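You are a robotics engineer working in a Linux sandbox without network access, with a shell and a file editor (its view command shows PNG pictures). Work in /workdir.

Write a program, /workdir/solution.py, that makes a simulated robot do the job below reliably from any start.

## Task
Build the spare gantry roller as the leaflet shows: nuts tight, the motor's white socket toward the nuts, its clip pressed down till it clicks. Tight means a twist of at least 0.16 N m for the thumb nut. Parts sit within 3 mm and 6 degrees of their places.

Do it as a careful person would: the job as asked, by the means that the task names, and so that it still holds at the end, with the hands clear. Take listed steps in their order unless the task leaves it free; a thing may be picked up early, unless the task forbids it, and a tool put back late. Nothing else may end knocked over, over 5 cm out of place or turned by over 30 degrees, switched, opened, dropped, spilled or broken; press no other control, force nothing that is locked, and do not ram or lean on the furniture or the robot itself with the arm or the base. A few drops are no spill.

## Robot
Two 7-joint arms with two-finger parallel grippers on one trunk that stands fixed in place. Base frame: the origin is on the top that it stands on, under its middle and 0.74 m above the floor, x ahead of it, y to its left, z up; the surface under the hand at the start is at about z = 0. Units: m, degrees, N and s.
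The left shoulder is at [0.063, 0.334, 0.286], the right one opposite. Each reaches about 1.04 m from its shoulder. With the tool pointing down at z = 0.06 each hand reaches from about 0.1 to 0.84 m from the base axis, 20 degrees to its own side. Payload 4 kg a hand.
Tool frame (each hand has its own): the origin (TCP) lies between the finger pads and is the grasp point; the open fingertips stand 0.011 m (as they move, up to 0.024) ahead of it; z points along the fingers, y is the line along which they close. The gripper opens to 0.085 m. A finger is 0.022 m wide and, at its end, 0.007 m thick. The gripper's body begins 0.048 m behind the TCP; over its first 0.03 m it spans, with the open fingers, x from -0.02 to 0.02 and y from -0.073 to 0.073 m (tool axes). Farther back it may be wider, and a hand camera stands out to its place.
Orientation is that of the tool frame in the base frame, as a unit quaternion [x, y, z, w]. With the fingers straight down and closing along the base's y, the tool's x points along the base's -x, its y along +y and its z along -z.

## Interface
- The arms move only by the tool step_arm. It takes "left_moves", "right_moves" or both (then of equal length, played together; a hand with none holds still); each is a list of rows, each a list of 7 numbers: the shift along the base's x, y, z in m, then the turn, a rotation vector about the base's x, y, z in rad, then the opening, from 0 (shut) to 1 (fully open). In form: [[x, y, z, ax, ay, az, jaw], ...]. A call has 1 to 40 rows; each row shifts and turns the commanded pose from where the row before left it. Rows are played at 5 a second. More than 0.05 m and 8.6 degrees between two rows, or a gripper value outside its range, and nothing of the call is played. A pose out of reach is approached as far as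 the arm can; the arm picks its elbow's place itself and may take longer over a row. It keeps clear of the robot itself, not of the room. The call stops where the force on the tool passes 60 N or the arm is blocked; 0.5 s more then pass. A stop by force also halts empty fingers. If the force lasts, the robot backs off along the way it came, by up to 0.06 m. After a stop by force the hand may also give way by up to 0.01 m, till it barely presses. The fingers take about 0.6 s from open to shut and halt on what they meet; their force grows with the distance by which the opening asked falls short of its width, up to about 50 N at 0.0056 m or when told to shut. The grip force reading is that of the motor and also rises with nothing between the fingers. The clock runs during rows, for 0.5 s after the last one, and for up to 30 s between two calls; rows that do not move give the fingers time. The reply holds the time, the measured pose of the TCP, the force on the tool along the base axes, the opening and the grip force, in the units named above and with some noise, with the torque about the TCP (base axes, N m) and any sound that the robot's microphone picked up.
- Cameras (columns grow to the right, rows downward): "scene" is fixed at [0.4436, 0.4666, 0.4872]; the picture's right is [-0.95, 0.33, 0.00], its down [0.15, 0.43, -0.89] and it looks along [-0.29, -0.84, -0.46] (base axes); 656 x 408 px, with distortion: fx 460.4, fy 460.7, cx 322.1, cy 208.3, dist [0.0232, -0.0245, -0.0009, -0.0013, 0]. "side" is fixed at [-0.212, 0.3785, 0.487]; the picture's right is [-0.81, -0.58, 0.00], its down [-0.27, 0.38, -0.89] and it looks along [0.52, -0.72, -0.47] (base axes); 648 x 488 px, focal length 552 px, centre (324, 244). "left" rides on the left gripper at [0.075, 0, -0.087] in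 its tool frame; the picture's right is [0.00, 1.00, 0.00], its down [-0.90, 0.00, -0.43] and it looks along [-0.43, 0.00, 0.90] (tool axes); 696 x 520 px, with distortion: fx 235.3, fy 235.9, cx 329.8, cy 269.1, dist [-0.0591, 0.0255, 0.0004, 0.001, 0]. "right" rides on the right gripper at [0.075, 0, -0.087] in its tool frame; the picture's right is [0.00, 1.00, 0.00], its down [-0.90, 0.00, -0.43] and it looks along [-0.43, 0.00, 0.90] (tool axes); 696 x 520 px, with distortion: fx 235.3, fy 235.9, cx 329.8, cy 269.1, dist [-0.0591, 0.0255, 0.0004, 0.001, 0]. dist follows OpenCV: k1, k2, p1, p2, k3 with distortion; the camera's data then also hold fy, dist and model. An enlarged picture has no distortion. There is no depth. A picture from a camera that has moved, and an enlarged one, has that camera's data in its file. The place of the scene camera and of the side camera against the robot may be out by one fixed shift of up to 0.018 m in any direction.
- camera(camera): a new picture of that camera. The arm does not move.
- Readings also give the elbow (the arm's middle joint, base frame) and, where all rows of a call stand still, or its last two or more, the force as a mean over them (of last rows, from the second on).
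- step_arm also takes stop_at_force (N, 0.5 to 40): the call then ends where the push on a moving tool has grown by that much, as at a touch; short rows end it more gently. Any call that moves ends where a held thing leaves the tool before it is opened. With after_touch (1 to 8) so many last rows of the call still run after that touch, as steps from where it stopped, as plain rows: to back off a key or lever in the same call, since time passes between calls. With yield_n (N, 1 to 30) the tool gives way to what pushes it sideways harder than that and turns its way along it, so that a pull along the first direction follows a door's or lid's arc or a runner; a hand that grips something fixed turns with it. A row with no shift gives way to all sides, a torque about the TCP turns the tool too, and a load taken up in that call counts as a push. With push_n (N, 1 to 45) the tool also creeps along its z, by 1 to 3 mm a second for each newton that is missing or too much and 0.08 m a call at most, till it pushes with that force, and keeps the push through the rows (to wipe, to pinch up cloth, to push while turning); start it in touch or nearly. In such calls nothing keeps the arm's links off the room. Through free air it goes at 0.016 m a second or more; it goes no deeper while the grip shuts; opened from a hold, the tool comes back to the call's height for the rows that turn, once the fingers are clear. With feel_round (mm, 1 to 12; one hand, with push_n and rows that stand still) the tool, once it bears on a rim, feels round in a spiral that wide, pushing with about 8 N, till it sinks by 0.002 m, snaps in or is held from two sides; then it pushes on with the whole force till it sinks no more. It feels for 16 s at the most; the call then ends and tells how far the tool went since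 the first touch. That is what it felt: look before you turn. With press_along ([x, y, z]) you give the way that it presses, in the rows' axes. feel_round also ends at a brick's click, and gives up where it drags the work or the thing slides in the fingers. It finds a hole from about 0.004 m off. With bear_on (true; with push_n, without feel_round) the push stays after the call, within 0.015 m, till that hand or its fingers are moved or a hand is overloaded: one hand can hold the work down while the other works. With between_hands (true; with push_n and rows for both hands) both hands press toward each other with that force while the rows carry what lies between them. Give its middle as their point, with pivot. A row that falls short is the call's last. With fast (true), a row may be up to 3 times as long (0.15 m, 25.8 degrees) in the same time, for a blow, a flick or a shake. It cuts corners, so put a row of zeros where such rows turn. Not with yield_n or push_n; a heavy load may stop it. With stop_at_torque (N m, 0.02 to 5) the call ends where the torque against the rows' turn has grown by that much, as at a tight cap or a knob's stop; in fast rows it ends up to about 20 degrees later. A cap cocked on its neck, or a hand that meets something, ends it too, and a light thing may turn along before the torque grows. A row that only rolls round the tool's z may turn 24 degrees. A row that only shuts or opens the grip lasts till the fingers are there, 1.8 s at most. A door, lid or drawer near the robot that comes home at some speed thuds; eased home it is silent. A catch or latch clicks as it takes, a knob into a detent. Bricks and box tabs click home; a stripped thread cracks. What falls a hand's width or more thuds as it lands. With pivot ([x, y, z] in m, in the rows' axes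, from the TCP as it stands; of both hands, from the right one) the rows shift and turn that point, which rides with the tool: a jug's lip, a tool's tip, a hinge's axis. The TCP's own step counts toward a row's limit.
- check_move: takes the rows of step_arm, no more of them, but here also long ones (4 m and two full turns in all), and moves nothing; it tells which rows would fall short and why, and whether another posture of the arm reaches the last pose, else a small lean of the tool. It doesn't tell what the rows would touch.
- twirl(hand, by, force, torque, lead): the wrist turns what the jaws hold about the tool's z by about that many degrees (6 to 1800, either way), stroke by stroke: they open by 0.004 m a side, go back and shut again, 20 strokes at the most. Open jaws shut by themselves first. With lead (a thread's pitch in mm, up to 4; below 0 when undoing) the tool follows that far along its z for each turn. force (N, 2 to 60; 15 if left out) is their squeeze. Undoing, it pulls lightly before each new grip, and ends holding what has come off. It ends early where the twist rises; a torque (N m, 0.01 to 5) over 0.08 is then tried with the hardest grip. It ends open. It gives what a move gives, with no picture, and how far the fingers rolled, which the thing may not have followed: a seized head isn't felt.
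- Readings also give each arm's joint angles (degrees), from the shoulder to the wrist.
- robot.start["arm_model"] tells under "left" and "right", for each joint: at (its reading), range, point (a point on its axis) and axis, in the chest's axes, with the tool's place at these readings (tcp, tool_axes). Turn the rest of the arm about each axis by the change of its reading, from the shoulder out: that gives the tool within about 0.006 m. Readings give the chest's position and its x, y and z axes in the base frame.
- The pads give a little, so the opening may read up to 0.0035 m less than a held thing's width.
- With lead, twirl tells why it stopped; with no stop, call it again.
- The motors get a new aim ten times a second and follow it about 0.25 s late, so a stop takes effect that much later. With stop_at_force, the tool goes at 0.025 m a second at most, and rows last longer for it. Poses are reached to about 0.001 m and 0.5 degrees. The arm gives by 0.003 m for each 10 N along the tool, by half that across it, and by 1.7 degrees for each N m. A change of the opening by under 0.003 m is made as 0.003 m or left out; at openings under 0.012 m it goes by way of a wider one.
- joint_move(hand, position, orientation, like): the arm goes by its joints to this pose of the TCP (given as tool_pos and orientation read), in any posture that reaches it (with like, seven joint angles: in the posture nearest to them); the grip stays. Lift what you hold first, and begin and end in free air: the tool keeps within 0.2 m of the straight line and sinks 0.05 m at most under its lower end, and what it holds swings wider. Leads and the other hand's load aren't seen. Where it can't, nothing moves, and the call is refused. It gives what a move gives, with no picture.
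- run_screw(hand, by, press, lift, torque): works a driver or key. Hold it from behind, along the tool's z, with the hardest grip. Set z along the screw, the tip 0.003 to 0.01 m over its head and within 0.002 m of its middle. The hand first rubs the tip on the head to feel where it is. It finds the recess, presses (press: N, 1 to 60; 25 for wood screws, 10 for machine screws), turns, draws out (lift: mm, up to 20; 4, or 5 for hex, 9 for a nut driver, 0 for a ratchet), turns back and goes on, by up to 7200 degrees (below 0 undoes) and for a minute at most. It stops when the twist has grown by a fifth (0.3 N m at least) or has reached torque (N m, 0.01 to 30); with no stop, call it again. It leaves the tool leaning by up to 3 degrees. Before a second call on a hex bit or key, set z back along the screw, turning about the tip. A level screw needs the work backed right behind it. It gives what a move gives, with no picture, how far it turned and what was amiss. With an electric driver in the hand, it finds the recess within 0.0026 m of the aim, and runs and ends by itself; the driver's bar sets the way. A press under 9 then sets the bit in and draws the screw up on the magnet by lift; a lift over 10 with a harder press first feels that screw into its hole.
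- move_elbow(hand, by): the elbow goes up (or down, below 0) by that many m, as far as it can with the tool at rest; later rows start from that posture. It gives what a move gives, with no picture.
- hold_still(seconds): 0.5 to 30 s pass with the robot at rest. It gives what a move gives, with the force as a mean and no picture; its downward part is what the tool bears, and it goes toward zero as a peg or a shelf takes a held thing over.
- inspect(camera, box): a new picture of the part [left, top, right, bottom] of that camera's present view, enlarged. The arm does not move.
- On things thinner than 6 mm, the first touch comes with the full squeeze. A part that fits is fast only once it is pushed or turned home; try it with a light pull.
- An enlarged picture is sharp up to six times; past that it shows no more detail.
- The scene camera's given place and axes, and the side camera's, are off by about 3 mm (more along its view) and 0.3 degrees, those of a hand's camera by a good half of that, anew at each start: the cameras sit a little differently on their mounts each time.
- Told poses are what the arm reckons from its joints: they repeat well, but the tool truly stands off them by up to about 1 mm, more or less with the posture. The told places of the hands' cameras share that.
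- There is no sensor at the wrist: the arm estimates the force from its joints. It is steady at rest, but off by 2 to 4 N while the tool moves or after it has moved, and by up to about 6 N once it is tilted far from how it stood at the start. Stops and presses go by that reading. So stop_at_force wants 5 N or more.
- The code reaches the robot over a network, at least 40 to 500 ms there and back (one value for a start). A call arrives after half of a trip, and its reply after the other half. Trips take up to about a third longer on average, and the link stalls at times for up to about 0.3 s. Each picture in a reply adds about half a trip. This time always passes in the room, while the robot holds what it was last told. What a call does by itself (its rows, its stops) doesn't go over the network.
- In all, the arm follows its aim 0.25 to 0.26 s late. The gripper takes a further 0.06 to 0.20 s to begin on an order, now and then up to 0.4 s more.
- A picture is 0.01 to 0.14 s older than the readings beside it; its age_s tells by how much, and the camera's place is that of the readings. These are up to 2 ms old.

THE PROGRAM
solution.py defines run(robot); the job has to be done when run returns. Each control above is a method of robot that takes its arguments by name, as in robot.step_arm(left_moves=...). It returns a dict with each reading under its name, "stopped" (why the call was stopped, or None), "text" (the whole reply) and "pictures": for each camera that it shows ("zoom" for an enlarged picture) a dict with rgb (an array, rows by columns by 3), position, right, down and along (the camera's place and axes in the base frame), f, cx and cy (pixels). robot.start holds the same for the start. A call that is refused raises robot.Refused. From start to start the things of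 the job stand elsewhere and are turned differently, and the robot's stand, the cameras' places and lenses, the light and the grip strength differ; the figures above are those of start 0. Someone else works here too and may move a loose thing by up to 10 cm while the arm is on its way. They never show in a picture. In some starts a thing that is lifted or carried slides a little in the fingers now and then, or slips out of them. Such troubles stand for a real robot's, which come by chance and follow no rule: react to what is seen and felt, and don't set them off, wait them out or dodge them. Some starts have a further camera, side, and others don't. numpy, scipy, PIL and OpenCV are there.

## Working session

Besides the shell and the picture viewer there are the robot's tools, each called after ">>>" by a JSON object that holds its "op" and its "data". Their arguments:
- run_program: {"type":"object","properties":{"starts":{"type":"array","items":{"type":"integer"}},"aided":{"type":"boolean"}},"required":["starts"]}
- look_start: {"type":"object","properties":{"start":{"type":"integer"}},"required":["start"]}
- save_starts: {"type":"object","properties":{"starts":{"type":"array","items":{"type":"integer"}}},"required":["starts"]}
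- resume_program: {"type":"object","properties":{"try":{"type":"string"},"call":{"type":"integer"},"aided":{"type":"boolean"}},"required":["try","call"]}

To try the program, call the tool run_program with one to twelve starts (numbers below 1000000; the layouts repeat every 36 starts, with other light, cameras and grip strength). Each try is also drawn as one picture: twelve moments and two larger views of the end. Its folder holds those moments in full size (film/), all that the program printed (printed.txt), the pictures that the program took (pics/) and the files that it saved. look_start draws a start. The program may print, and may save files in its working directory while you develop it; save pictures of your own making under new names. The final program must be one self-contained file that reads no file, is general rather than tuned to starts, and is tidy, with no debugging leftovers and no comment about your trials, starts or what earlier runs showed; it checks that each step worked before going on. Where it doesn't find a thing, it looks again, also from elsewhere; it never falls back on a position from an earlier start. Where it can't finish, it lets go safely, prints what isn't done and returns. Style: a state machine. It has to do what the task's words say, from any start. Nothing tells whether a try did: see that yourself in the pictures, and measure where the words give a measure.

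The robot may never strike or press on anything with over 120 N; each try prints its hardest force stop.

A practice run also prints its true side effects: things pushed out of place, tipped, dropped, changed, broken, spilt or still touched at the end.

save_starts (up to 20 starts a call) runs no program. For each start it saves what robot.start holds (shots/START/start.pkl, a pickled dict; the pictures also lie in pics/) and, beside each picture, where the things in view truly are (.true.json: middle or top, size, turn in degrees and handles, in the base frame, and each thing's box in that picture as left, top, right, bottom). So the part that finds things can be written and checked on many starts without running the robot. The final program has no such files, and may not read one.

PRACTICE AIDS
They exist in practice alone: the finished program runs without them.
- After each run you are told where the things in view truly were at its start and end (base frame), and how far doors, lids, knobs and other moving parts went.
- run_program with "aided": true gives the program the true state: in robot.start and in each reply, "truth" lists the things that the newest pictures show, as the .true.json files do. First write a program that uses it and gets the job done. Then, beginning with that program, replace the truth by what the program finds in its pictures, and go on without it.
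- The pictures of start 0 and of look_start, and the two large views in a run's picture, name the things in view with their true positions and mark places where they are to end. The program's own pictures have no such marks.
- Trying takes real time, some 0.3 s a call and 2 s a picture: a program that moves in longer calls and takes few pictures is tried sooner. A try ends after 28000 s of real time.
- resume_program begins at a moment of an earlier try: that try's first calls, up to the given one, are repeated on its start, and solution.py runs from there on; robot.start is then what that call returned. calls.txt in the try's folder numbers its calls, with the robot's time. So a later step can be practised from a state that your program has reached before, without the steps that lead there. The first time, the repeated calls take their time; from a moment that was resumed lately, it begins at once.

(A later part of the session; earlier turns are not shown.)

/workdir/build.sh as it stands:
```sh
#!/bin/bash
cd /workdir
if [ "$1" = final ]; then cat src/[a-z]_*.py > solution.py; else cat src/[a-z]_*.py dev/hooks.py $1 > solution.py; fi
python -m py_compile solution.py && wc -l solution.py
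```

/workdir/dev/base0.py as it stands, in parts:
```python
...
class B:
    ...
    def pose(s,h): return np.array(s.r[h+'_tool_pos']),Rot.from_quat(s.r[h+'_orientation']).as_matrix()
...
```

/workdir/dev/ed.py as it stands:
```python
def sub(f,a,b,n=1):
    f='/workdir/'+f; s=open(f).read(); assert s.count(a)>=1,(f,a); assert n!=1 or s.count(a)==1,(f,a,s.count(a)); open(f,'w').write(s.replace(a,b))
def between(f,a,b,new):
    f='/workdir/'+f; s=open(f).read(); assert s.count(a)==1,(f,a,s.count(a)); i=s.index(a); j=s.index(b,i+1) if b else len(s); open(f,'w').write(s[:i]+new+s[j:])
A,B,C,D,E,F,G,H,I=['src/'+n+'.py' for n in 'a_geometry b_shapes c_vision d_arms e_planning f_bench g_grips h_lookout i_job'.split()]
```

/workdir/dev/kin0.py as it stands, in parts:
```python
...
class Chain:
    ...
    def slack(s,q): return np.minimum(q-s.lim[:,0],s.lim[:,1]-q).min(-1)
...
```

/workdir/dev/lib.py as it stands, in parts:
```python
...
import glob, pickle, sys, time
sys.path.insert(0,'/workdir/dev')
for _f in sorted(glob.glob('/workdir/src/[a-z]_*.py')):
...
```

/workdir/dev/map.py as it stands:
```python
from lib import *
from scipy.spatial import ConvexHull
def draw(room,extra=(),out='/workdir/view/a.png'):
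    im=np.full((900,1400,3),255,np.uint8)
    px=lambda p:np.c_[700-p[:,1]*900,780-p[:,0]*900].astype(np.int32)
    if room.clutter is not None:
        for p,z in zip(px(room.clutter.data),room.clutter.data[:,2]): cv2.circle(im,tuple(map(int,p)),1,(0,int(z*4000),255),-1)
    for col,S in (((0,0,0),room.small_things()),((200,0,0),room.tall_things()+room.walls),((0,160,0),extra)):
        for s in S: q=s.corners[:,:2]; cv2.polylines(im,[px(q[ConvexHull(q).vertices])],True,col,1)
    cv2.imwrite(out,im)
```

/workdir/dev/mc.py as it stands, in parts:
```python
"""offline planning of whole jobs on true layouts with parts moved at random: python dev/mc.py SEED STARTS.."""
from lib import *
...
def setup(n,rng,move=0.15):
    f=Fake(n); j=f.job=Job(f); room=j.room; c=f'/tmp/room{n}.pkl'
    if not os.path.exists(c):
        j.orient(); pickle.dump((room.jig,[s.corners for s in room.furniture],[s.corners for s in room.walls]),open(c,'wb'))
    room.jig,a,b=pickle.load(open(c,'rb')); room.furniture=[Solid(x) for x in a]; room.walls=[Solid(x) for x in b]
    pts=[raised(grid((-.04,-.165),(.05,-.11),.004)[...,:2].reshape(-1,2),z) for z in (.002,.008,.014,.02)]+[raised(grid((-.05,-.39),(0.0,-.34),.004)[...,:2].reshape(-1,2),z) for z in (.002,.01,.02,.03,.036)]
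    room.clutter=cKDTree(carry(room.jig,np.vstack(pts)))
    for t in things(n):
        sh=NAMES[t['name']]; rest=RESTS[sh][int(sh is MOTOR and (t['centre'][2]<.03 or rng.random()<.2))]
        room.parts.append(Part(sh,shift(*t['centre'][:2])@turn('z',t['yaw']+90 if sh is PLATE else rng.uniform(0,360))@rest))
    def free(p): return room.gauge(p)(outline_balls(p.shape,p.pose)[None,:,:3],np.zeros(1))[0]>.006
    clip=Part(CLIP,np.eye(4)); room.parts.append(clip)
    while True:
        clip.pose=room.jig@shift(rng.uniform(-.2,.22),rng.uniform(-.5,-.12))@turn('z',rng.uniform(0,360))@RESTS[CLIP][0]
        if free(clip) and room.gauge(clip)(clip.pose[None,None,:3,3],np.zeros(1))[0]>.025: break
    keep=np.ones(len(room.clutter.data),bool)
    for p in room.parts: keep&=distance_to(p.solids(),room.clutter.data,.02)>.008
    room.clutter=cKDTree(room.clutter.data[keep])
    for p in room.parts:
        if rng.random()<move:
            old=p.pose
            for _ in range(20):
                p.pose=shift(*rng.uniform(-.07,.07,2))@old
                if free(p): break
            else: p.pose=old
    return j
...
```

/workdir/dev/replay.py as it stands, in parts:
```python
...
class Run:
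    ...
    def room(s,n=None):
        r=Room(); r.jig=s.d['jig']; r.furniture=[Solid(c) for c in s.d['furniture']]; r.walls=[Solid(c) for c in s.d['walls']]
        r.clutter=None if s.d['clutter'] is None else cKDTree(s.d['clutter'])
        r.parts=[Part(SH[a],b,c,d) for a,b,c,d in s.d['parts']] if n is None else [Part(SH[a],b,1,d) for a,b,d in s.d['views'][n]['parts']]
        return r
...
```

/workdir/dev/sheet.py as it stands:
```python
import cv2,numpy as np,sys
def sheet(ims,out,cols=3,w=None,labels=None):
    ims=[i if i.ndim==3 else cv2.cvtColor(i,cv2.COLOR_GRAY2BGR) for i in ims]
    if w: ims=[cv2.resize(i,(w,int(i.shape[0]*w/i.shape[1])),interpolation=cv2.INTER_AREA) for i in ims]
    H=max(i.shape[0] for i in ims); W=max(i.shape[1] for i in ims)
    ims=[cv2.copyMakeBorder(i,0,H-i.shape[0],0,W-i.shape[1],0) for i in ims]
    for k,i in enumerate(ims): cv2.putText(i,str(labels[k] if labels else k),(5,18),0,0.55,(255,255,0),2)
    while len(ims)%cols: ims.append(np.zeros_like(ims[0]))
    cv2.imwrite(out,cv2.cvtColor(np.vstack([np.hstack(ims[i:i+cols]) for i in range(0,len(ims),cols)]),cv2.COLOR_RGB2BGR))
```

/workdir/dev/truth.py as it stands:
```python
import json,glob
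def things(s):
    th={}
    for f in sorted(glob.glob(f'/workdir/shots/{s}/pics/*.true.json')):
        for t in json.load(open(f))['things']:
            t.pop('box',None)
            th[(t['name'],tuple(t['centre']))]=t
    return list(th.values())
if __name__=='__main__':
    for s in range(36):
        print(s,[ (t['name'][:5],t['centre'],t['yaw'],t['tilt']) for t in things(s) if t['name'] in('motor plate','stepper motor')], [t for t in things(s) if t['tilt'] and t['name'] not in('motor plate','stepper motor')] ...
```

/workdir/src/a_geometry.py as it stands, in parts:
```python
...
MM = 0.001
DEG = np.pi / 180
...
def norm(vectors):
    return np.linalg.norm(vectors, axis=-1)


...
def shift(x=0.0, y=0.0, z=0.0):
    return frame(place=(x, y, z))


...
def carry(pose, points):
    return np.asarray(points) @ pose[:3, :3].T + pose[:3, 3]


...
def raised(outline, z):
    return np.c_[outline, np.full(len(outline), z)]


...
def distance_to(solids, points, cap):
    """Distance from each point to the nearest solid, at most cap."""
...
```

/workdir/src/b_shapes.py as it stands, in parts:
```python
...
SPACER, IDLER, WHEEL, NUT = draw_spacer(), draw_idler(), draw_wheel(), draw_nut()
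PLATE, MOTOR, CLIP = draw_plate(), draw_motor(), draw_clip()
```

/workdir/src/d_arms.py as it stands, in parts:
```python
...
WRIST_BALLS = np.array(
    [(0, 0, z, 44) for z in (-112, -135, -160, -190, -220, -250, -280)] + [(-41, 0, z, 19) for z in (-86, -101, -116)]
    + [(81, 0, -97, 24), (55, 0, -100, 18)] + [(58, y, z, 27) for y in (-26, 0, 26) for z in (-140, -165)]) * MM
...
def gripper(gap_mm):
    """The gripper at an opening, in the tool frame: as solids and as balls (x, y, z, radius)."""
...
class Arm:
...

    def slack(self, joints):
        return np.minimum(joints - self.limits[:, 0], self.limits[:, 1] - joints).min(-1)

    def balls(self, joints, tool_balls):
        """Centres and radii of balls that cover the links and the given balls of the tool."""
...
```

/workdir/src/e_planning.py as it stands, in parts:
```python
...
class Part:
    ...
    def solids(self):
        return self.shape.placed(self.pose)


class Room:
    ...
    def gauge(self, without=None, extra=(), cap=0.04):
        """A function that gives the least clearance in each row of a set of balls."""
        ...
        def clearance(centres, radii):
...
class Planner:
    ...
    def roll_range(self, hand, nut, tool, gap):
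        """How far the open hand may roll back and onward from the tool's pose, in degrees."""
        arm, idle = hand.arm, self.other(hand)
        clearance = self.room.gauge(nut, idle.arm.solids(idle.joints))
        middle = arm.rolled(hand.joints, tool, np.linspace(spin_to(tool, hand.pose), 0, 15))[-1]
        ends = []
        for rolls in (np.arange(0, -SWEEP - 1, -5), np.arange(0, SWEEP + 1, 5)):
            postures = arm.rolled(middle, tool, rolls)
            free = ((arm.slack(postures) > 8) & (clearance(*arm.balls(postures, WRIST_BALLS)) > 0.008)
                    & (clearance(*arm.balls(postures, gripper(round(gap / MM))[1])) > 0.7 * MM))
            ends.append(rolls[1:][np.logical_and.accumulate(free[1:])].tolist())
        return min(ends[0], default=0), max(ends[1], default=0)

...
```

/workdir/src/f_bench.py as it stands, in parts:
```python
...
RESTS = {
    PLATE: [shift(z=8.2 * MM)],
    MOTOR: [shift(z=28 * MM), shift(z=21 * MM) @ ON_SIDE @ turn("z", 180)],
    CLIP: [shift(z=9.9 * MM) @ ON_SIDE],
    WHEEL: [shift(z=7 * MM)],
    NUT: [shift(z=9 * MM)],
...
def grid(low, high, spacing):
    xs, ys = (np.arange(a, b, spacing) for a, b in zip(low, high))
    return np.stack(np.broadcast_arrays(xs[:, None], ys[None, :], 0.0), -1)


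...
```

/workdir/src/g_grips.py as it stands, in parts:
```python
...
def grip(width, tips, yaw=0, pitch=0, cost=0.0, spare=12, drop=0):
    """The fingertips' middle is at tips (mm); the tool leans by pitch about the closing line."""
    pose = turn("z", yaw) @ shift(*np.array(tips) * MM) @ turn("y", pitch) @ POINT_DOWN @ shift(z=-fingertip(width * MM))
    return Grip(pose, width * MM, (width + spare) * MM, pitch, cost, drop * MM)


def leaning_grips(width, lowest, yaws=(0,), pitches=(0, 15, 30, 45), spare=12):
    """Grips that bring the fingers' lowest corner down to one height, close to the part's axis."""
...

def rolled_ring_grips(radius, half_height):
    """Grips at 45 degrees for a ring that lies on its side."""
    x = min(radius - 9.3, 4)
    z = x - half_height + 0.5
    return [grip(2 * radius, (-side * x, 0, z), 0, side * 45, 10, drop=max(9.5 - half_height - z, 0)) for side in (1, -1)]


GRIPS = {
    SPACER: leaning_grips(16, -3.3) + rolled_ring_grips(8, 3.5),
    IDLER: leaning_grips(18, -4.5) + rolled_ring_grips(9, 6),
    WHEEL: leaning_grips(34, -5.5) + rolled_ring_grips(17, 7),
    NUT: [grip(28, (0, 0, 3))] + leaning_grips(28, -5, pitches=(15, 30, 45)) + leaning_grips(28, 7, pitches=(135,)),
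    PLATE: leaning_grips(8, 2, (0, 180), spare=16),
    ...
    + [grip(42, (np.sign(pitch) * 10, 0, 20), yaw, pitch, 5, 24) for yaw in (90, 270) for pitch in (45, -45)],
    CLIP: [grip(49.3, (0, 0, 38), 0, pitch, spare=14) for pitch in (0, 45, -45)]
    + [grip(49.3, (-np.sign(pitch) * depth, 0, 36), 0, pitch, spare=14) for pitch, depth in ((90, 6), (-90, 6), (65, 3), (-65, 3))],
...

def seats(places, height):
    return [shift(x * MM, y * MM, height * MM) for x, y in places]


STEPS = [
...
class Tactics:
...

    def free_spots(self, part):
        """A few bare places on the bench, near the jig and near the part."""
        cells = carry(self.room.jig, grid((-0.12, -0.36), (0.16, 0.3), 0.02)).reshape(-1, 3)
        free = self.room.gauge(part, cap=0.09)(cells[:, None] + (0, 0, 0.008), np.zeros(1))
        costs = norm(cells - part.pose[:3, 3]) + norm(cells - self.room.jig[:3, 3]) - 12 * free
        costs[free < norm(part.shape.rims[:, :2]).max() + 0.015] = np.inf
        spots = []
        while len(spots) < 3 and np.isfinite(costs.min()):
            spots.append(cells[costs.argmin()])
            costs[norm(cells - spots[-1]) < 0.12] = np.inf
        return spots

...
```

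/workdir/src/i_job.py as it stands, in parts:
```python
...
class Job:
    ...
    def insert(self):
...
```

```bash
cd /workdir && cat > /tmp/e5.py <<'E'
import sys; sys.path.insert(0,'/workdir/dev')
from ed import *
sub(D,'''    def slack(self, joints):
        return np.minimum(joints - self.limits[:, 0], self.limits[:, 1] - joints).min(-1)
''','''    def slack(self, joints, margins=0):
        return (np.minimum(joints - self.limits[:, 0], self.limits[:, 1] - joints) - margins).min(-1)
''')
sub(E,'''            free = ((arm.slack(postures) > 8) & (clearance(*arm.balls(postures, WRIST_BALLS)) > 0.008)
''','''            free = ((arm.slack(postures, (8, 8, 8, 0, 8, 4, 8)) > 0) & (clearance(*arm.balls(postures, WRIST_BALLS)) > 0.008)
''')
sub(G,'''def rolled_ring_grips(''','''def edge_grips(width, lowest):
    """Grips with the fingers' edges and little room to spare, for a part that lies close to something."""
    return [grip(width, (np.sign(lean) * -6, 0, lowest + 11 * np.sin(abs(pitch) * DEG)), 0, pitch, 12, spare=7)
            for lean in (-15, -1, 1, 15) for pitch in [round(lean / 15) * 15]]


def rolled_ring_grips(''')
between(G,'def edge_grips(','def rolled_ring_grips(','''def edge_grips(width, lowest):
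    """Grips with the fingers' edges and little room to spare, for a part that lies close to something."""
    return [grip(width, (side * x, 0, lowest + rise), 0, side * pitch, 12, spare=7)
            for side in (1, -1) for x, rise, pitch in ((7, 0, 0), (7, 5, -25))]


''')
sub(G,'leaning_grips(16, -3.3) + ','leaning_grips(16, -3.3) + edge_grips(16, -3.3) + ')
sub(G,'leaning_grips(18, -4.5) + ','leaning_grips(18, -4.5) + edge_grips(18, -4.5) + ')
sub(G,'leaning_grips(34, -5.5) + ','leaning_grips(34, -5.5) + edge_grips(34, -3) + ')
between(G,'    CLIP: [grip(49.3','}\n\n\ndef seats','''    CLIP: [grip(49.3, (0, 0, 38), 0, 0, spare=14)]
    + [grip(49.3, (-side * depth, 0, z), 0, side * pitch, spare=14) for side in (1, -1)
       for pitch, depth, z in ((45, 0, 38), (65, 3, 36), (90, 6, 36), (115, 3, 40), (135, 0, 44))],
''')
between(G,'    def free_spots(','        spots = []','''    def free_spots(self, part):
        """A few bare places on the bench that both arms reach with ease, near the jig and near the part."""
        cells = carry(self.room.jig, grid((-0.12, -0.4), (0.18, 0.45), 0.02)).reshape(-1, 3)
        free = self.room.gauge(part, cap=0.09)(cells[:, None] + (0, 0, 0.008), np.zeros(1))
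        costs = norm(cells - part.pose[:3, 3]) + norm(cells - self.room.jig[:3, 3]) - 12 * free
        for hand in self.planner.hands:
            costs += 6 * np.maximum(0, abs(norm((cells - hand.arm.shoulder)[:, :2]) - 0.47) - 0.19)
        costs[free < norm(part.shape.rims[:, :2]).max() + 0.015] = np.inf
''')
sub('dev/mc.py','''    for p in room.parts: keep&=distance_to(p.solids(),room.clutter.data,.02)>.008
''','''    for p in room.parts: keep&=distance_to(p.solids(),room.clutter.data,.04)>.025
    keep[0]=True
''')
sub('dev/mc.py','''    pts=[raised(''','''    room.jig=shift(round(room.jig[0,3]/.05-.6)*.05+.03,round(room.jig[1,3]/.05+.6)*.05-.03)
    pts=[raised(''')
sub('dev/mc.py',"or rng.random()<.2","or rng.random()<.1")
E
python /tmp/e5.py; python - <<'E'
import sys; sys.path.insert(0,'/workdir/dev')
from lib import *
for sh in (SPACER,):
    for g in GRIPS[sh]:
        b=carry(RESTS[sh][0]@g.pose,gripper(round(g.width/MM))[1][:,:3]); low=b[b[:,2]<.0125]
        print(g.pitch,g.cost,'lowest %.1f at x %.1f; x range under 12.5mm %.1f..%.1f'%(b[:,2].min()*1e3,b[b[:,2].argmin(),0]*1e3,low[:,0].min()*1e3,low[:,0].max()*1e3))
E
```

```text
-45 0.0 lowest 1.7 at x -1.5; x range under 12.5mm -6.4..6.3
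-30 0.0 lowest 1.7 at x -3.2; x range under 12.5mm -6.8..11.0
-15 0.0 lowest 1.7 at x -5.0; x range under 12.5mm -6.8..16.3
0 0.0 lowest 1.7 at x -11.0; x range under 12.5mm -11.0..11.0
15 0.0 lowest 1.7 at x 5.0; x range under 12.5mm -16.3..6.8
30 0.0 lowest 1.7 at x 3.2; x range under 12.5mm -11.0..6.8
45 0.0 lowest 1.7 at x 1.5; x range under 12.5mm -6.3..6.4
0 12 lowest 1.7 at x -4.0; x range under 12.5mm -4.0..18.0
-25 12 lowest 2.1 at x -3.0; x range under 12.5mm -5.9..17.0
0 12 lowest 1.7 at x -18.0; x range under 12.5mm -18.0..4.0
25 12 lowest 2.1 at x 3.0; x range under 12.5mm -17.0..5.9
45 10 lowest -7.1 at x 9.1; x range under 12.5mm -6.5..26.8
-45 10 lowest -7.1 at x -9.1; x range under 12.5mm -26.8..6.5
```

```bash
cd /workdir && cat > /tmp/e6.py <<'E'
import sys; sys.path.insert(0,'/workdir/dev')
from ed import *
between(G,'    return [grip(width, (side * x, 0, lowest + rise)','\n\n\ndef rolled','''    return [grip(width, (x, 0, lowest), cost=12, spare=7) for x in (7, -7)]''')
sub(G,'''leaning_grips(28, -5, pitches=(15, 30, 45)) + leaning_grips(28, 7, pitches=(135,)),''','''leaning_grips(28, -5, pitches=(15, 30, 45)) + edge_grips(28, 0)
    + leaning_grips(28, 7, pitches=(135,)),''')
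E
python /tmp/e6.py; ./build.sh; export OMP_NUM_THREADS=1 OPENBLAS_NUM_THREADS=1; (nohup python dev/mc.py 1 $(seq 0 35) > /tmp/mc1.txt 2>&1; nohup python dev/mc.py 2 $(seq 0 35) > /tmp/mc2.txt 2>&1 ) > /dev/null 2>&1 &
```

```text
2330 solution.py
```

>>> {"op": "run_program", "data": {"starts": [36]}}

```text
start 36: the program ran to its end; ended at 681 s after 304 calls; force stops 0; side effects: none; picture: runs/025_start36/film.png
truly, at the start (base frame, m): spacer middle [0.278, 0.045, 0.005], turned -119.0 degrees; spacer middle [0.423, -0.154, 0.005], turned 155.0 degrees; grooved wheel middle [0.368, -0.115, 0.007], turned 115.0 degrees; spacer middle [0.268, -0.032, 0.005], turned -90.0 degrees; spacer middle [0.47, -0.122, 0.005], turned 147.0 degrees; grooved wheel middle [0.292, -0.173, 0.007], turned -19.0 degrees; spacer middle [0.414, -0.285, 0.005], turned -145.0 degrees; spacer middle [0.181, -0.212, 0.005], turned 179.0 degrees; grooved wheel middle [0.114, 0.04, 0.007], turned 144.0 degrees; belt idler middle [0.153, -0.322, 0.006], turned -116.0 degrees; belt idler middle [0.365, -0.194, 0.006], turned -131.0 degrees; motor plate middle [0.129, -0.526, 0.011], turned -92.0 degrees; stepper motor middle [0.362, -0.751, 0.038], turned 97.0 degrees; thumb nut middle [0.162, -0.393, 0.009], turned 62.0 degrees; thumb nut middle [0.282, -0.611, 0.009], turned -82.0 degrees; thumb nut middle [0.23, -0.793, 0.009], turned 95.0 degrees
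truly, at the end (base frame, m): spacer middle [0.229, -0.33, 0.045], turned -154.0 degrees; spacer middle [0.28, -0.372, 0.021], turned -161.0 degrees; grooved wheel middle [0.28, -0.372, 0.033], turned 142.0 degrees; spacer middle [0.281, -0.288, 0.045], turned -77.0 degrees; spacer middle [0.28, -0.372, 0.045], turned -109.0 degrees; grooved wheel middle [0.281, -0.288, 0.033], turned -22.0 degrees; spacer middle [0.281, -0.288, 0.021], turned 138.0 degrees; spacer middle [0.229, -0.329, 0.021], turned 172.0 degrees; grooved wheel middle [0.229, -0.329, 0.033], turned -167.0 degrees; belt idler middle [0.307, -0.345, 0.037], turned -85.0 degrees; belt idler middle [0.307, -0.316, 0.037], turned -136.0 degrees; motor plate middle [0.283, -0.33, 0.061], turned -91.0 degrees; stepper motor middle [0.362, -0.751, 0.038], turned 97.0 degrees; thumb nut middle [0.183, -0.072, 0.009], turned 68.0 degrees; thumb nut middle [0.281, -0.288, 0.067], turned 88.0 degrees; thumb nut middle [0.28, -0.372, 0.067], turned 78.0 degrees
pick: the fingers did not get the idler
approach: no arm can get there
approach: no arm can get there
approach: no arm can get there
approach: no arm can get there
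approach: no arm can get there
approach: no arm can get there
approach: no arm can get there
approach: no arm can get there
approach: no arm can get there
approach: no arm can get there
approach: no arm can get there
approach: no arm can get there
Not done: nut, motor, clip
```

```bash
cd /workdir; dev/sum.sh 025; for k in 1 2; do cat /tmp/mc$k.txt | tr -d '\n' | sed 's/s\]/s]\n/g; s/rng250 //g' | grep -E "NOWAY|!!!|TROUBLE|Error" | cut -c1-300; done
```

```text
--- /workdir/runs/025_start36
#25 idler/r/p-15/c12 #38 idler/r/p-45/c28 
#44 t108.0 r102 TROUBLE in pick : the fingers did not get the idler
#44 t108.0 r102 == seek
#48 idler/r/p-30/c21 #61 spacer/r/p-15/c14 #73 spacer/r/p-15/c17 #85 spacer/r/p-30/c23 #97 wheel/r/p-15/c8 #110 wheel/r/p-15/c10 #122 wheel/r/p-30/c17 #134 spacer/r/p-15/c22 #147 spacer/r/p15/c25 #159 spacer/r/p30/c30 #171 plate/r/p30/c19 (seat [0. 0. 0. 0. 0. 0.] sup0.00 seen0.00) #184 nut/r/p0/c19 
#190 t405.2 r459 REFUSED joint_move was refused: it found no way there; nothing moved [0.28096195406164326, -0.2880929234748428, 0.1275767474811822] [-109.  -28.  -94.
#191 t406.8 r461 REFUSED joint_move was refused: it found no way there; nothing moved [0.28096195406164326, -0.2880929234748428, 0.1275767474811822] [-109.  -28.  -94.
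#239 nut/r/p0/c21 #291 nut/r/p-30/c62 ASIDE (held nut [-2.4  0.   2.7 -0.  -3.   0. ] sup0.64 col0.58 seen0.96) #302 nut/l/p0/c26 
#302 t680.5 r1569 TROUBLE in approach : no arm can get there
#302 nut/l/p0/c20 
#302 t680.5 r1569 TROUBLE in approach : no arm can get there
#302 nut/l/p0/c20 
#302 t680.5 r1569 TROUBLE in approach : no arm can get there
#302 nut/l/p0/c20 
#302 t680.5 r1569 TROUBLE in approach : no arm can get there
#302 nut/l/p0/c20 
#302 t680.5 r1569 TROUBLE in approach : no arm can get there
#302 nut/l/p0/c20 
#302 t680.5 r1569 TROUBLE in approach : no arm can get there
#302 nut/l/p0/c20 
#302 t680.5 r1569 TROUBLE in approach : no arm can get there
#302 nut/l/p0/c20 
#302 t680.5 r1569 TROUBLE in approach : no arm can get there
#302 nut/l/p0/c20 
#302 t680.5 r1569 TROUBLE in approach : no arm can get there
#302 nut/l/p0/c20 
#302 t680.5 r1569 TROUBLE in approach : no arm can get there
#302 nut/l/p0/c20 
#302 t680.5 r1569 TROUBLE in approach : no arm can get there
#302 nut/l/p0/c20 
#302 t680.5 r1569 TROUBLE in approach : no arm can get there
#302 t680.5 r1569 == give_up
 #302 t680.5 r1569
1 [230.0, -30.0] nut/r/p-15/c33/ASIDE/12s nut/r/p-30/c40/ASIDE/6s NOWAY clip [126.2, -494.6, 9.9, 32.9, 90.0] [42s]
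10 [280.0, -130.0] TROUBLE no clear route for the right arm clip [342.5, -414.5, 9.9, -79.0, 90.0] TROUBLE no clear route for the right arm clip [342.5, -414.5, 9.9, -79.0, 90.0] clip/r/p90/c56/ASIDE/1s [40s]
14 [230.0, 20.0] NOWAY motor [341.4, -78.7, 21.0, -8.1, 90.0] clip/r/p-90/c56/ASIDE/1s [35s]
19 [230.0, -280.0] plate/r/p-45/c50/1s nut/r/p0/c34/ASIDE/11s nut/r/p0/c34/ASIDE/7s NOWAY nut [142.0, -380.0, 9.0, -118.4, 0.0] clip/r/p-90/c54/ASIDE/3s [55s]
25 [280.0, -230.0] NOWAY plate [239.0, -415.0, 8.2, 135.0, 0.0] nut/r/p0/c48/ASIDE/2s rng235 clip/r/p90/c52/ASIDE/1s [42s]
35 [280.0, -330.0] NOWAY plate [146.0, -488.0, 8.2, 153.0, 0.0] nut/r/p-15/c40/ASIDE/5s rng235 clip/r/p90/c52/ASIDE/1s [40s]
1 [230.0, -30.0] wheel/l/p45/c45/2s nut/r/p-15/c32/ASIDE/14s nut/r/p-30/c39/ASIDE/8s NOWAY clip [67.9, -449.4, 9.9, 83.8, 90.0] [44s]
12 [280.0, -30.0] nut/l/p-15/c34/ASIDE/4s motor/l/p-90/c48/ASIDE/2s NOWAY clip [145.2, -419.0, 9.9, -98.5, 90.0] [30s]
14 [230.0, 20.0] NOWAY clip [99.6, -463.5, 9.9, -42.0, 90.0] [22s]
```

```bash
cd /workdir && f=runs/025*/log.txt; sed -n '/^#38 /,/^#54 /p' $f | cut -c1-210; sed -n '/^#187 /,/^#202 /p' $f | cut -c1-230; python dev/replay.py 025 $(sed -n '/^#38 /,/^#56 /p' $f | grep -E "inspect|camera" | sed 's/ .*//; s/#//' | tail -6)
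```

```text
#38 t94.0 r91 cpu0.0 inspect right
on_seat idler True [ 0.2  0.1 -1.1  0.6  0.7 -0.1] [0.78 1.   0.86]
== choose
plan idler [154.0, -322.6, 6.5, -0.7, 0.2] right pitch -45 cost 28.5 pick 5.2 place 6.6 [ 17.  42. -37. 134.  29.  63. -23.] [ 39.  35.  -2. 129.  40.  58.  14.] 
== approach
#39 t99.0 r96 cpu1.9 joint_move right  -> [ 158.7 -313.9  101.8] F[-0.3, -0.9, 2.7] gap29.6 gf0 q[ 18  42 -36 134  28  62 -22] off2
#40 t99.0 r97 cpu0.0 inspect right
locate idler [153.6, -322.2, 5.6, -0.7, 0.0] [-0.3  0.4 -0.9 -0.  -0.2  0. ] sup0.82 col1.00 seen1.00
== pick
#41 t103.2 r99 cpu0.0 step_arm right {'stop_at_force': 8} 17rows d[ -0.4   0.4 -75.9] jaw30.0 -> [ 158.7 -313.    25.1] F[1.0, -0.3, 2.0] gap29.6 gf0 q[ 24  55 -27 134  38  51 -30]
#42 t104.3 r100 cpu0.0 step_arm right  2rows d[0. 0. 0.] jaw0.0 -> [ 158.7 -313.    25.1] F[0.8, -0.4, 2.0] gap0.0 gf34 q[ 24  55 -27 134  38  51 -30]
#43 t105.8 r101 cpu0.0 step_arm right  2rows d[0. 0. 0.] jaw30.0 -> [ 158.7 -313.    25.1] F[0.8, -0.4, 1.9] gap30.0 gf0 q[ 24  55 -27 134  38  51 -30]
#44 t108.0 r102 cpu0.0 step_arm right  8rows d[-0.2  0.  90. ] jaw30.0 -> [ 158.5 -312.9  115.5] F[0.3, -1.3, 0.1] gap30.0 gf0 q[ 17  39 -37 134  26  65 -20]
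TROUBLE in pick : the fingers did not get the idler
== recover
== choose
== seek
#45 t110.1 r104 cpu0.6 step_arm right  2rows d[0. 0. 0.] jaw85.3 -> [ 158.4 -312.9  115.1] F[0.1, -1.3, 0.2] gap85.1 gf0 q[ 17  39 -37 134  26  65 -20]
#46 t113.6 r107 cpu0.0 joint_move right  -> [ 181.1 -249.5  250.3] F[0.0, 0.2, -0.5] gap85.1 gf0 q[ 33 -20   0 133   0  67 -33] off0
#47 t113.6 r107 cpu0.0 camera right
#48 t113.6 r108 cpu0.0 inspect right
parts clip 431,-391,9/90 0.78; spacer 414,-285,4/0 0.63; nut 162,-393,8/0 0.57; spacer 181,-212,4/0 0.53; plate 127,-526,7/0 0.79; nut 282,-610,9/0 0.78; wheel 114,40,7/0 0.81; spacer 278,45,4/0 0.68; wheel 368
== choose
plan idler [173.6, -266.0, 7.0, -0.5, 0.1] right pitch -30 cost 21.4 pick 5.6 place 3.8 [ 22.  25.   1. 134.  -5.  50.  -2.] [ 24.  26.  -3. 128.  30.  51.  24.] 
== approach
#49 t118.0 r113 cpu2.7 step_arm right  2rows d[0. 0. 0.] jaw30.0 -> [ 181.1 -249.6  250.1] F[-0.3, 0.2, -0.7] gap29.6 gf0 q[ 33 -20   0 133   0  67 -33]
#50 t120.8 r115 cpu0.0 joint_move right  -> [ 178.7 -264.6  103.3] F[0.4, -0.4, 2.8] gap29.6 gf0 q[ 21  25   1 134  -5  50  -2] off1
#51 t120.8 r115 cpu0.0 inspect right
locate idler [173.5, -266.0, 6.0, -0.5, 0.0] [-0.1 -0.1 -1.  -0.  -0.1 -0. ] sup0.86 col1.00 seen1.00
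== pick
#52 t125.0 r118 cpu0.1 step_arm right {'stop_at_force': 8} 17rows d[ -0.1  -0.1 -76. ] jaw30.0 -> [ 178.8 -264.7   27.3] F[-1.2, 0.5, 4.1] gap29.6 gf0 q[ 20  40   0 137  -6  34   0]
#53 t126.4 r119 cpu0.0 step_arm right  2rows d[0. 0. 0.] jaw0.0 -> [ 178.8 -264.7   27.4] F[-1.3, 0.4, 4.5] gap17.8 gf42 q[ 20  40   0 137  -6  34   0]
#54 t128.6 r121 cpu0.0 step_arm right  8rows d[-0.1  0.  90. ] jaw0.0 -> [ 179.3 -265.   117.9] F[-0.4, -1.0, 1.0] gap17.8 gf41 q[ 21  23   0 134  -4  54  -3]
#187 t397.6 r452 cpu0.0 inspect right
locate nut [282.7, -610.8, 8.7, 43.5, 0.2] [-0.  -0.3 -0.4 -0.1  0.2 -0. ] sup0.80 col1.00 seen1.00
== pick
#188 t401.8 r454 cpu0.1 step_arm right {'stop_at_force': 8} 17rows d[  0.1  -0.2 -75.4] jaw40.0 -> [ 282.7 -610.    34.3] F[-1.5, -0.1, 1.3] gap40.0 gf0 q[-51  34   1 123  -1  23  81]
#189 t403.2 r456 cpu0.0 step_arm right  2rows d[0. 0. 0.] jaw0.0 -> [ 283.2 -610.4   34.6] F[-1.9, 0.0, 1.4] gap27.8 gf42 q[-51  34   1 123  -1  23  81] T[0.0, -0.41, 0.02]
#190 t405.2 r459 cpu0.0 step_arm right  7rows d[ 0.3  0.2 90. ] jaw0.0 -> [ 283.5 -610.   124.5] F[-2.0, -0.2, -0.2] gap27.8 gf42 q[-51  22   1 118   0  40  80] T[0.05, -0.44, 0.01]
== bring
REFUSED joint_move was refused: it found no way there; nothing moved [0.28096195406164326, -0.2880929234748428, 0.1275767474811822] [-109.  -28.  -94.  138.  -40.   47.  -16.]
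#191 t406.8 r461 cpu0.0 step_arm right  4rows d[ 0.  0. 70.] jaw0.0 -> [ 283.6 -610.3  194.6] F[-1.3, -0.7, -1.2] gap27.8 gf42 q[-51  15   1 112   0  53  80] T[0.1, -0.28, -0.06]
REFUSED joint_move was refused: it found no way there; nothing moved [0.28096195406164326, -0.2880929234748428, 0.1275767474811822] [-109.  -28.  -94.  138.  -40.   47.  -16.]
#192 t408.3 r464 cpu0.0 step_arm right  4rows d[ 0.  0. 70.] jaw0.0 -> [ 283.3 -610.2  265. ] F[-1.5, 0.1, -1.4] gap27.8 gf42 q[-50  10   1 104   0  66  80] T[0.1, -0.38, -0.02]
#193 t411.2 r468 cpu0.1 joint_move right  -> [ 451.7 -491.3  374.6] F[-1.0, 0.4, -3.4] gap27.8 gf42 q[-71  -5 -34 107 -25  52  40] off5
#194 t415.1 r474 cpu0.0 joint_move right  -> [ 281.1 -288.2  127.5] F[0.5, -0.3, 1.8] gap27.8 gf42 q[-109  -29  -93  138  -41   48  -15] off1
== aim
#195 t415.1 r475 cpu0.0 inspect right
held nut [-1.5  0.   0.3 -0.2 -0.1  0. ] sup0.81 col0.98 seen0.96
#196 t415.1 r476 cpu0.4 inspect right
seat [-0.4 -0.1 -1.1 -0.1  0.5  0. ] sup0.71 seen0.97
== insert
#197 t418.6 r487 cpu0.0 step_arm right {'stop_at_force': 6} 14rows d[  0.9  -1.2 -35.8] jaw0.0 -> [ 281.8 -289.2   99.8] F[-0.6, 0.5, 2.4] gap27.8 gf42 q[-117  -31 -102  141  -49   43   -7] T[0.07, -0.19, 0.11] STOP:stopped in row
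inserted [-0.1  0.1  7.1  0.1 -0.2  0.2] entry 8.6
== start_nut
#198 t422.5 r528 cpu0.2 step_arm right  16rows d[-2.2  1.4 -1.2] jaw0.0 -> [ 279.7 -288.    99.4] F[-0.1, 0.4, 3.4] gap27.8 gf42 q[-114  -56  -78  141  -59   71 -106] T[0.07, -0.06, 0.02]
#199 t423.9 r534 cpu0.0 step_arm right  2rows d[0. 0. 0.] jaw35.0 -> [ 279.6 -287.9   98.3] F[-0.2, -0.3, 0.1] gap35.2 gf0 q[-114  -56  -78  141  -59   71 -106]
turned 125 real 534 [279.7, -288.0, 98.7, 180.0, 179.8]
== run_down
#200 t428.6 r537 cpu0.1 step_arm right  17rows d[ 1.5 -0.1  0.4] jaw35.0 -> [ 280.7 -287.8   99.4] F[-0.8, 0.1, 0.4] gap35.2 gf0 q[-140  -17 -137  142  -25   28   88]
#201 t433.5 r582 cpu0.0 step_arm right  18rows d[ 0.   0.  -0.9] jaw25.5 -> [ 281.1 -288.    98.2] F[-1.3, -0.7, -0.9] gap27.8 gf19 q[-119  -71  -66  141  -60   89 -102] T[-0.04, -0.2, -0.02]
#202 t434.7 r587 cpu0.0 step_arm right  2rows d[0. 0. 0.] jaw35.0 -> [ 281.1 -288.    98.2] F[-0.5, 0.1, -0.9] gap34.8 gf0 q[-119  -70  -66  141  -60   88 -102]
```

View /workdir/view/a.png

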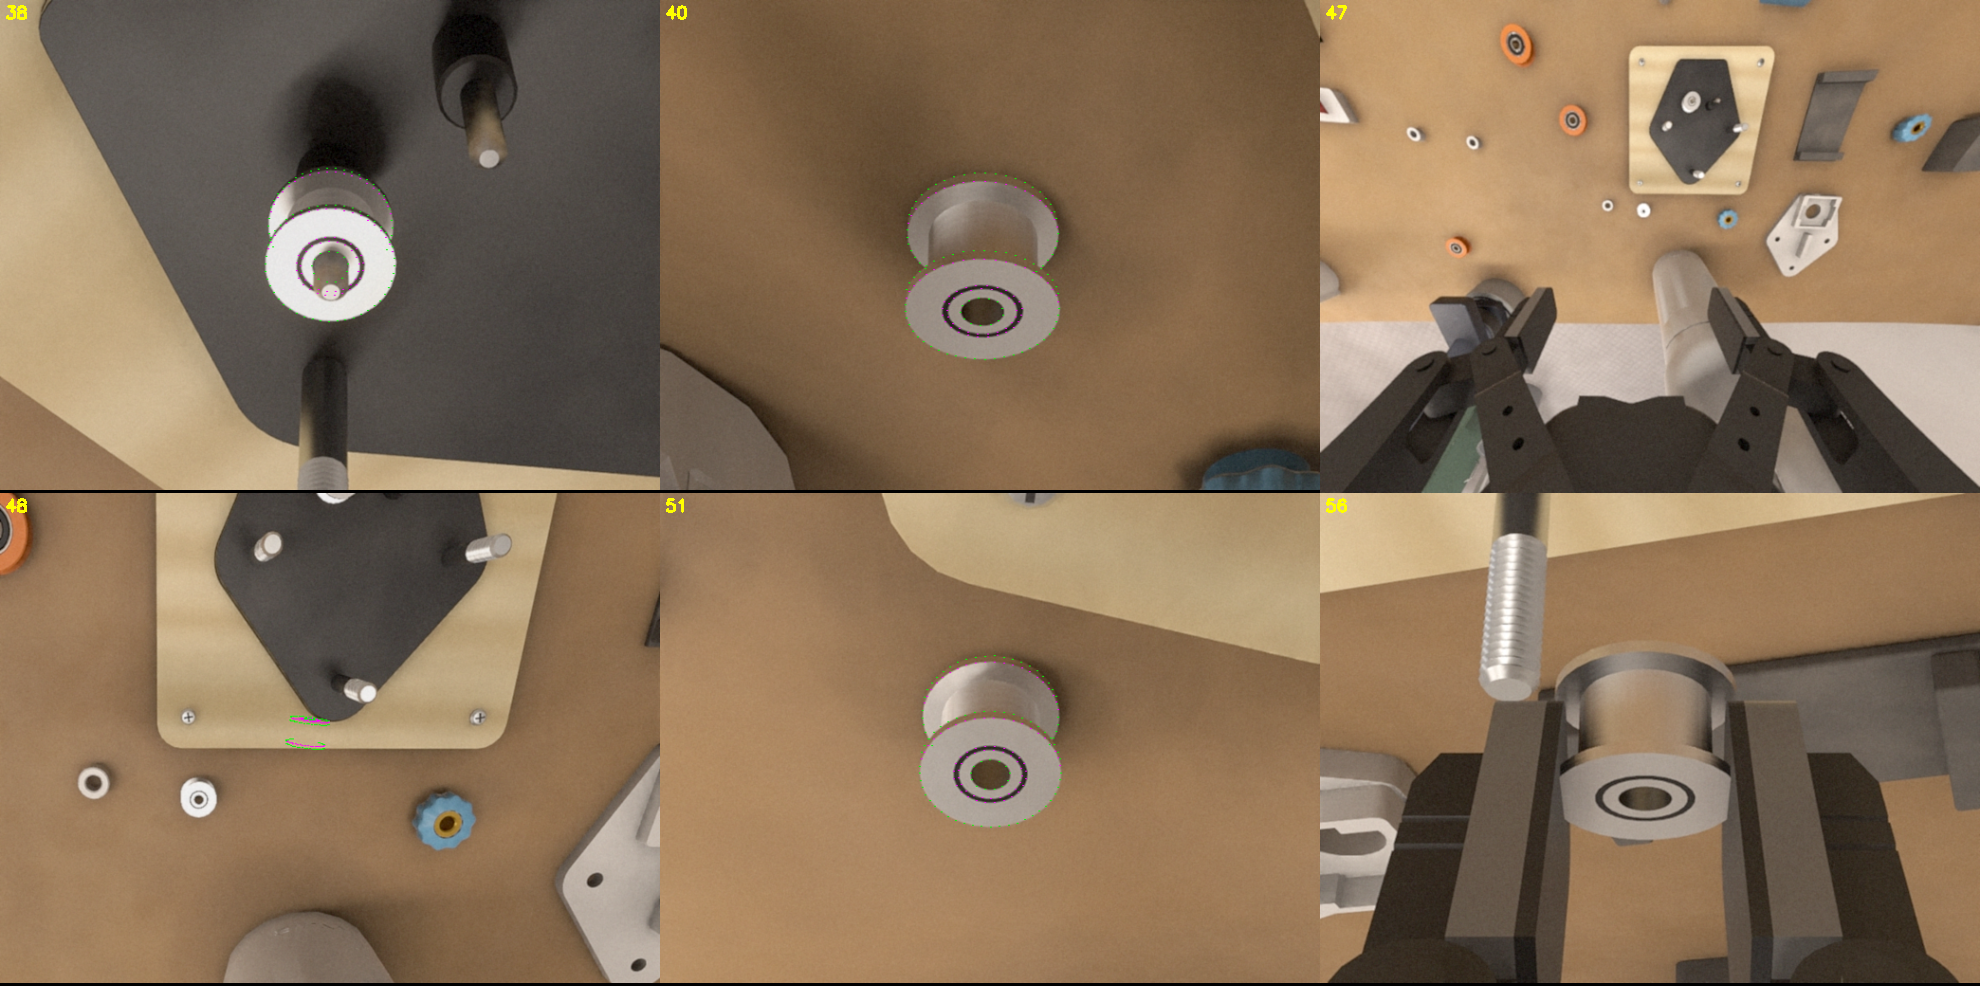

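```bash
cd /workdir && grep -A3 "== run_down" runs/025*/log.txt | grep -o "q\[.*\]" | sed 's/ T.*//' | awk 'NR%3==2' | tr '\n' ' ' | tr -s ' '; echo; cd dev; python why.py 1 /tmp/mc1.txt | cut -c1-330;  python why.py 2 /tmp/mc2.txt | cut -c1-330; wc -l /tmp/mc2.txt; tail -1 /tmp/mc2.txt | cut -c1-20
```

```text
q[-119 -71 -66 141 -60 89 -102] q[-118 -69 -68 141 -60 86 -102] q[-120 -74 -64 142 -60 93 -99] q[-120 -74 -64 142 -60 92 -99] q[-120 -74 -65 142 -60 92 -99] q[-120 -73 -65 142 -60 91 -100] q[-120 -73 -66 142 -61 91 -76] q[-118 -69 -69 142 -61 86 -79] q[-25 14 -16 142 10 24 -65] q[-19 14 -10 143 6 23 -62] q[-22 14 -12 143 7 23 -62] q[-20 14 -10 143 6 23 -61] q[-20 14 -9 143 6 23 -61] q[-19 15 -9 143 5 22 -60] q[-26 16 -17 143 11 22 -43] q[-24 16 -16 143 11 22 -44] 
1 clip [126.2, -494.6, 9.9, 32.9, 90.0] [(100, 'idler'), (100, 'idler')] clutter 92 jig 200 tall 131 p90:1[0,0][0,0] p115:1[0,0][0,0] p135:1[0,0][0,0] p-90:1[0,0][0,0] p-115:1[0,0][0,0]
14 motor [341.4, -78.7, 21.0, -8.1, 90.0] [(70, 'plate'), (100, 'clip')] clutter 65 jig 33 tall 76 p-135:1[1,0][0,0] p-120:1[1,1][0,0] p-105:1[1,1][0,0] p-90:1[1,1][0,0] p-75:1[1,1][0,0] p-60:1[1,1][0,0] p90:1[1,1][0,0] p105:1[1,1][0,0] p120:1[1,1][0,0] p135:1[1,0][0,0]
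19 nut [142.0, -380.0, 9.0, -118.4, 0.0] [(84, 'plate'), (89, 'wheel')] clutter 50 jig 21 tall 48 p-45:3[0,3][11,14] p-30:3[0,0][13,12] p-15:1[1,0][19,10] p30:4[1,0][13,12] p45:4[0,4][11,14]
25 plate [239.0, -415.0, 8.2, 135.0, 0.0] [(100, 'clip'), (100, 'idler')] clutter 21 jig 100 tall 150 p-45:1[0,1][0,0] p-30:1[0,1][0,0] p-15:1[0,1][1,0] p0:1[0,0][1,1] p15:1[0,0][1,1] p-15:1[0,0][1,1] p0:1[0,0][1,1] p15:1[0,1][1,0] p30:1[0,1][0,0] p45:1[0,1][0,0]
35 plate [146.0, -488.0, 8.2, 153.0, 0.0] [(81, 'nut'), (100, 'clip')] clutter 94 jig 93 tall 129 p-45:1[0,1][0,0] p-30:1[0,1][0,0] p-15:1[0,1][1,0] p0:1[0,0][1,1] p15:1[0,0][0,1] p0:1[0,0][1,1] p15:1[0,1][1,0] p30:1[0,1][0,0] p45:1[0,1][0,0]
1 clip [67.9, -449.4, 9.9, 83.8, 90.0] [(100, 'idler'), (100, 'idler')] clutter 116 jig 200 tall 72 p90:1[0,0][0,0] p-90:1[0,0][0,0]
12 clip [145.2, -419.0, 9.9, -98.5, 90.0] [(100, 'idler'), (100, 'idler')] clutter 85 jig 200 tall 78 p115:1[0,0][0,0] p-115:1[0,0][0,0]
14 clip [99.6, -463.5, 9.9, -42.0, 90.0] [(100, 'idler'), (100, 'idler')] clutter 123 jig 200 tall 94 p115:1[0,0][0,0] p-115:1[0,0][0,0]
23 /tmp/mc2.txt
16 [280.0, -330.0] r
```

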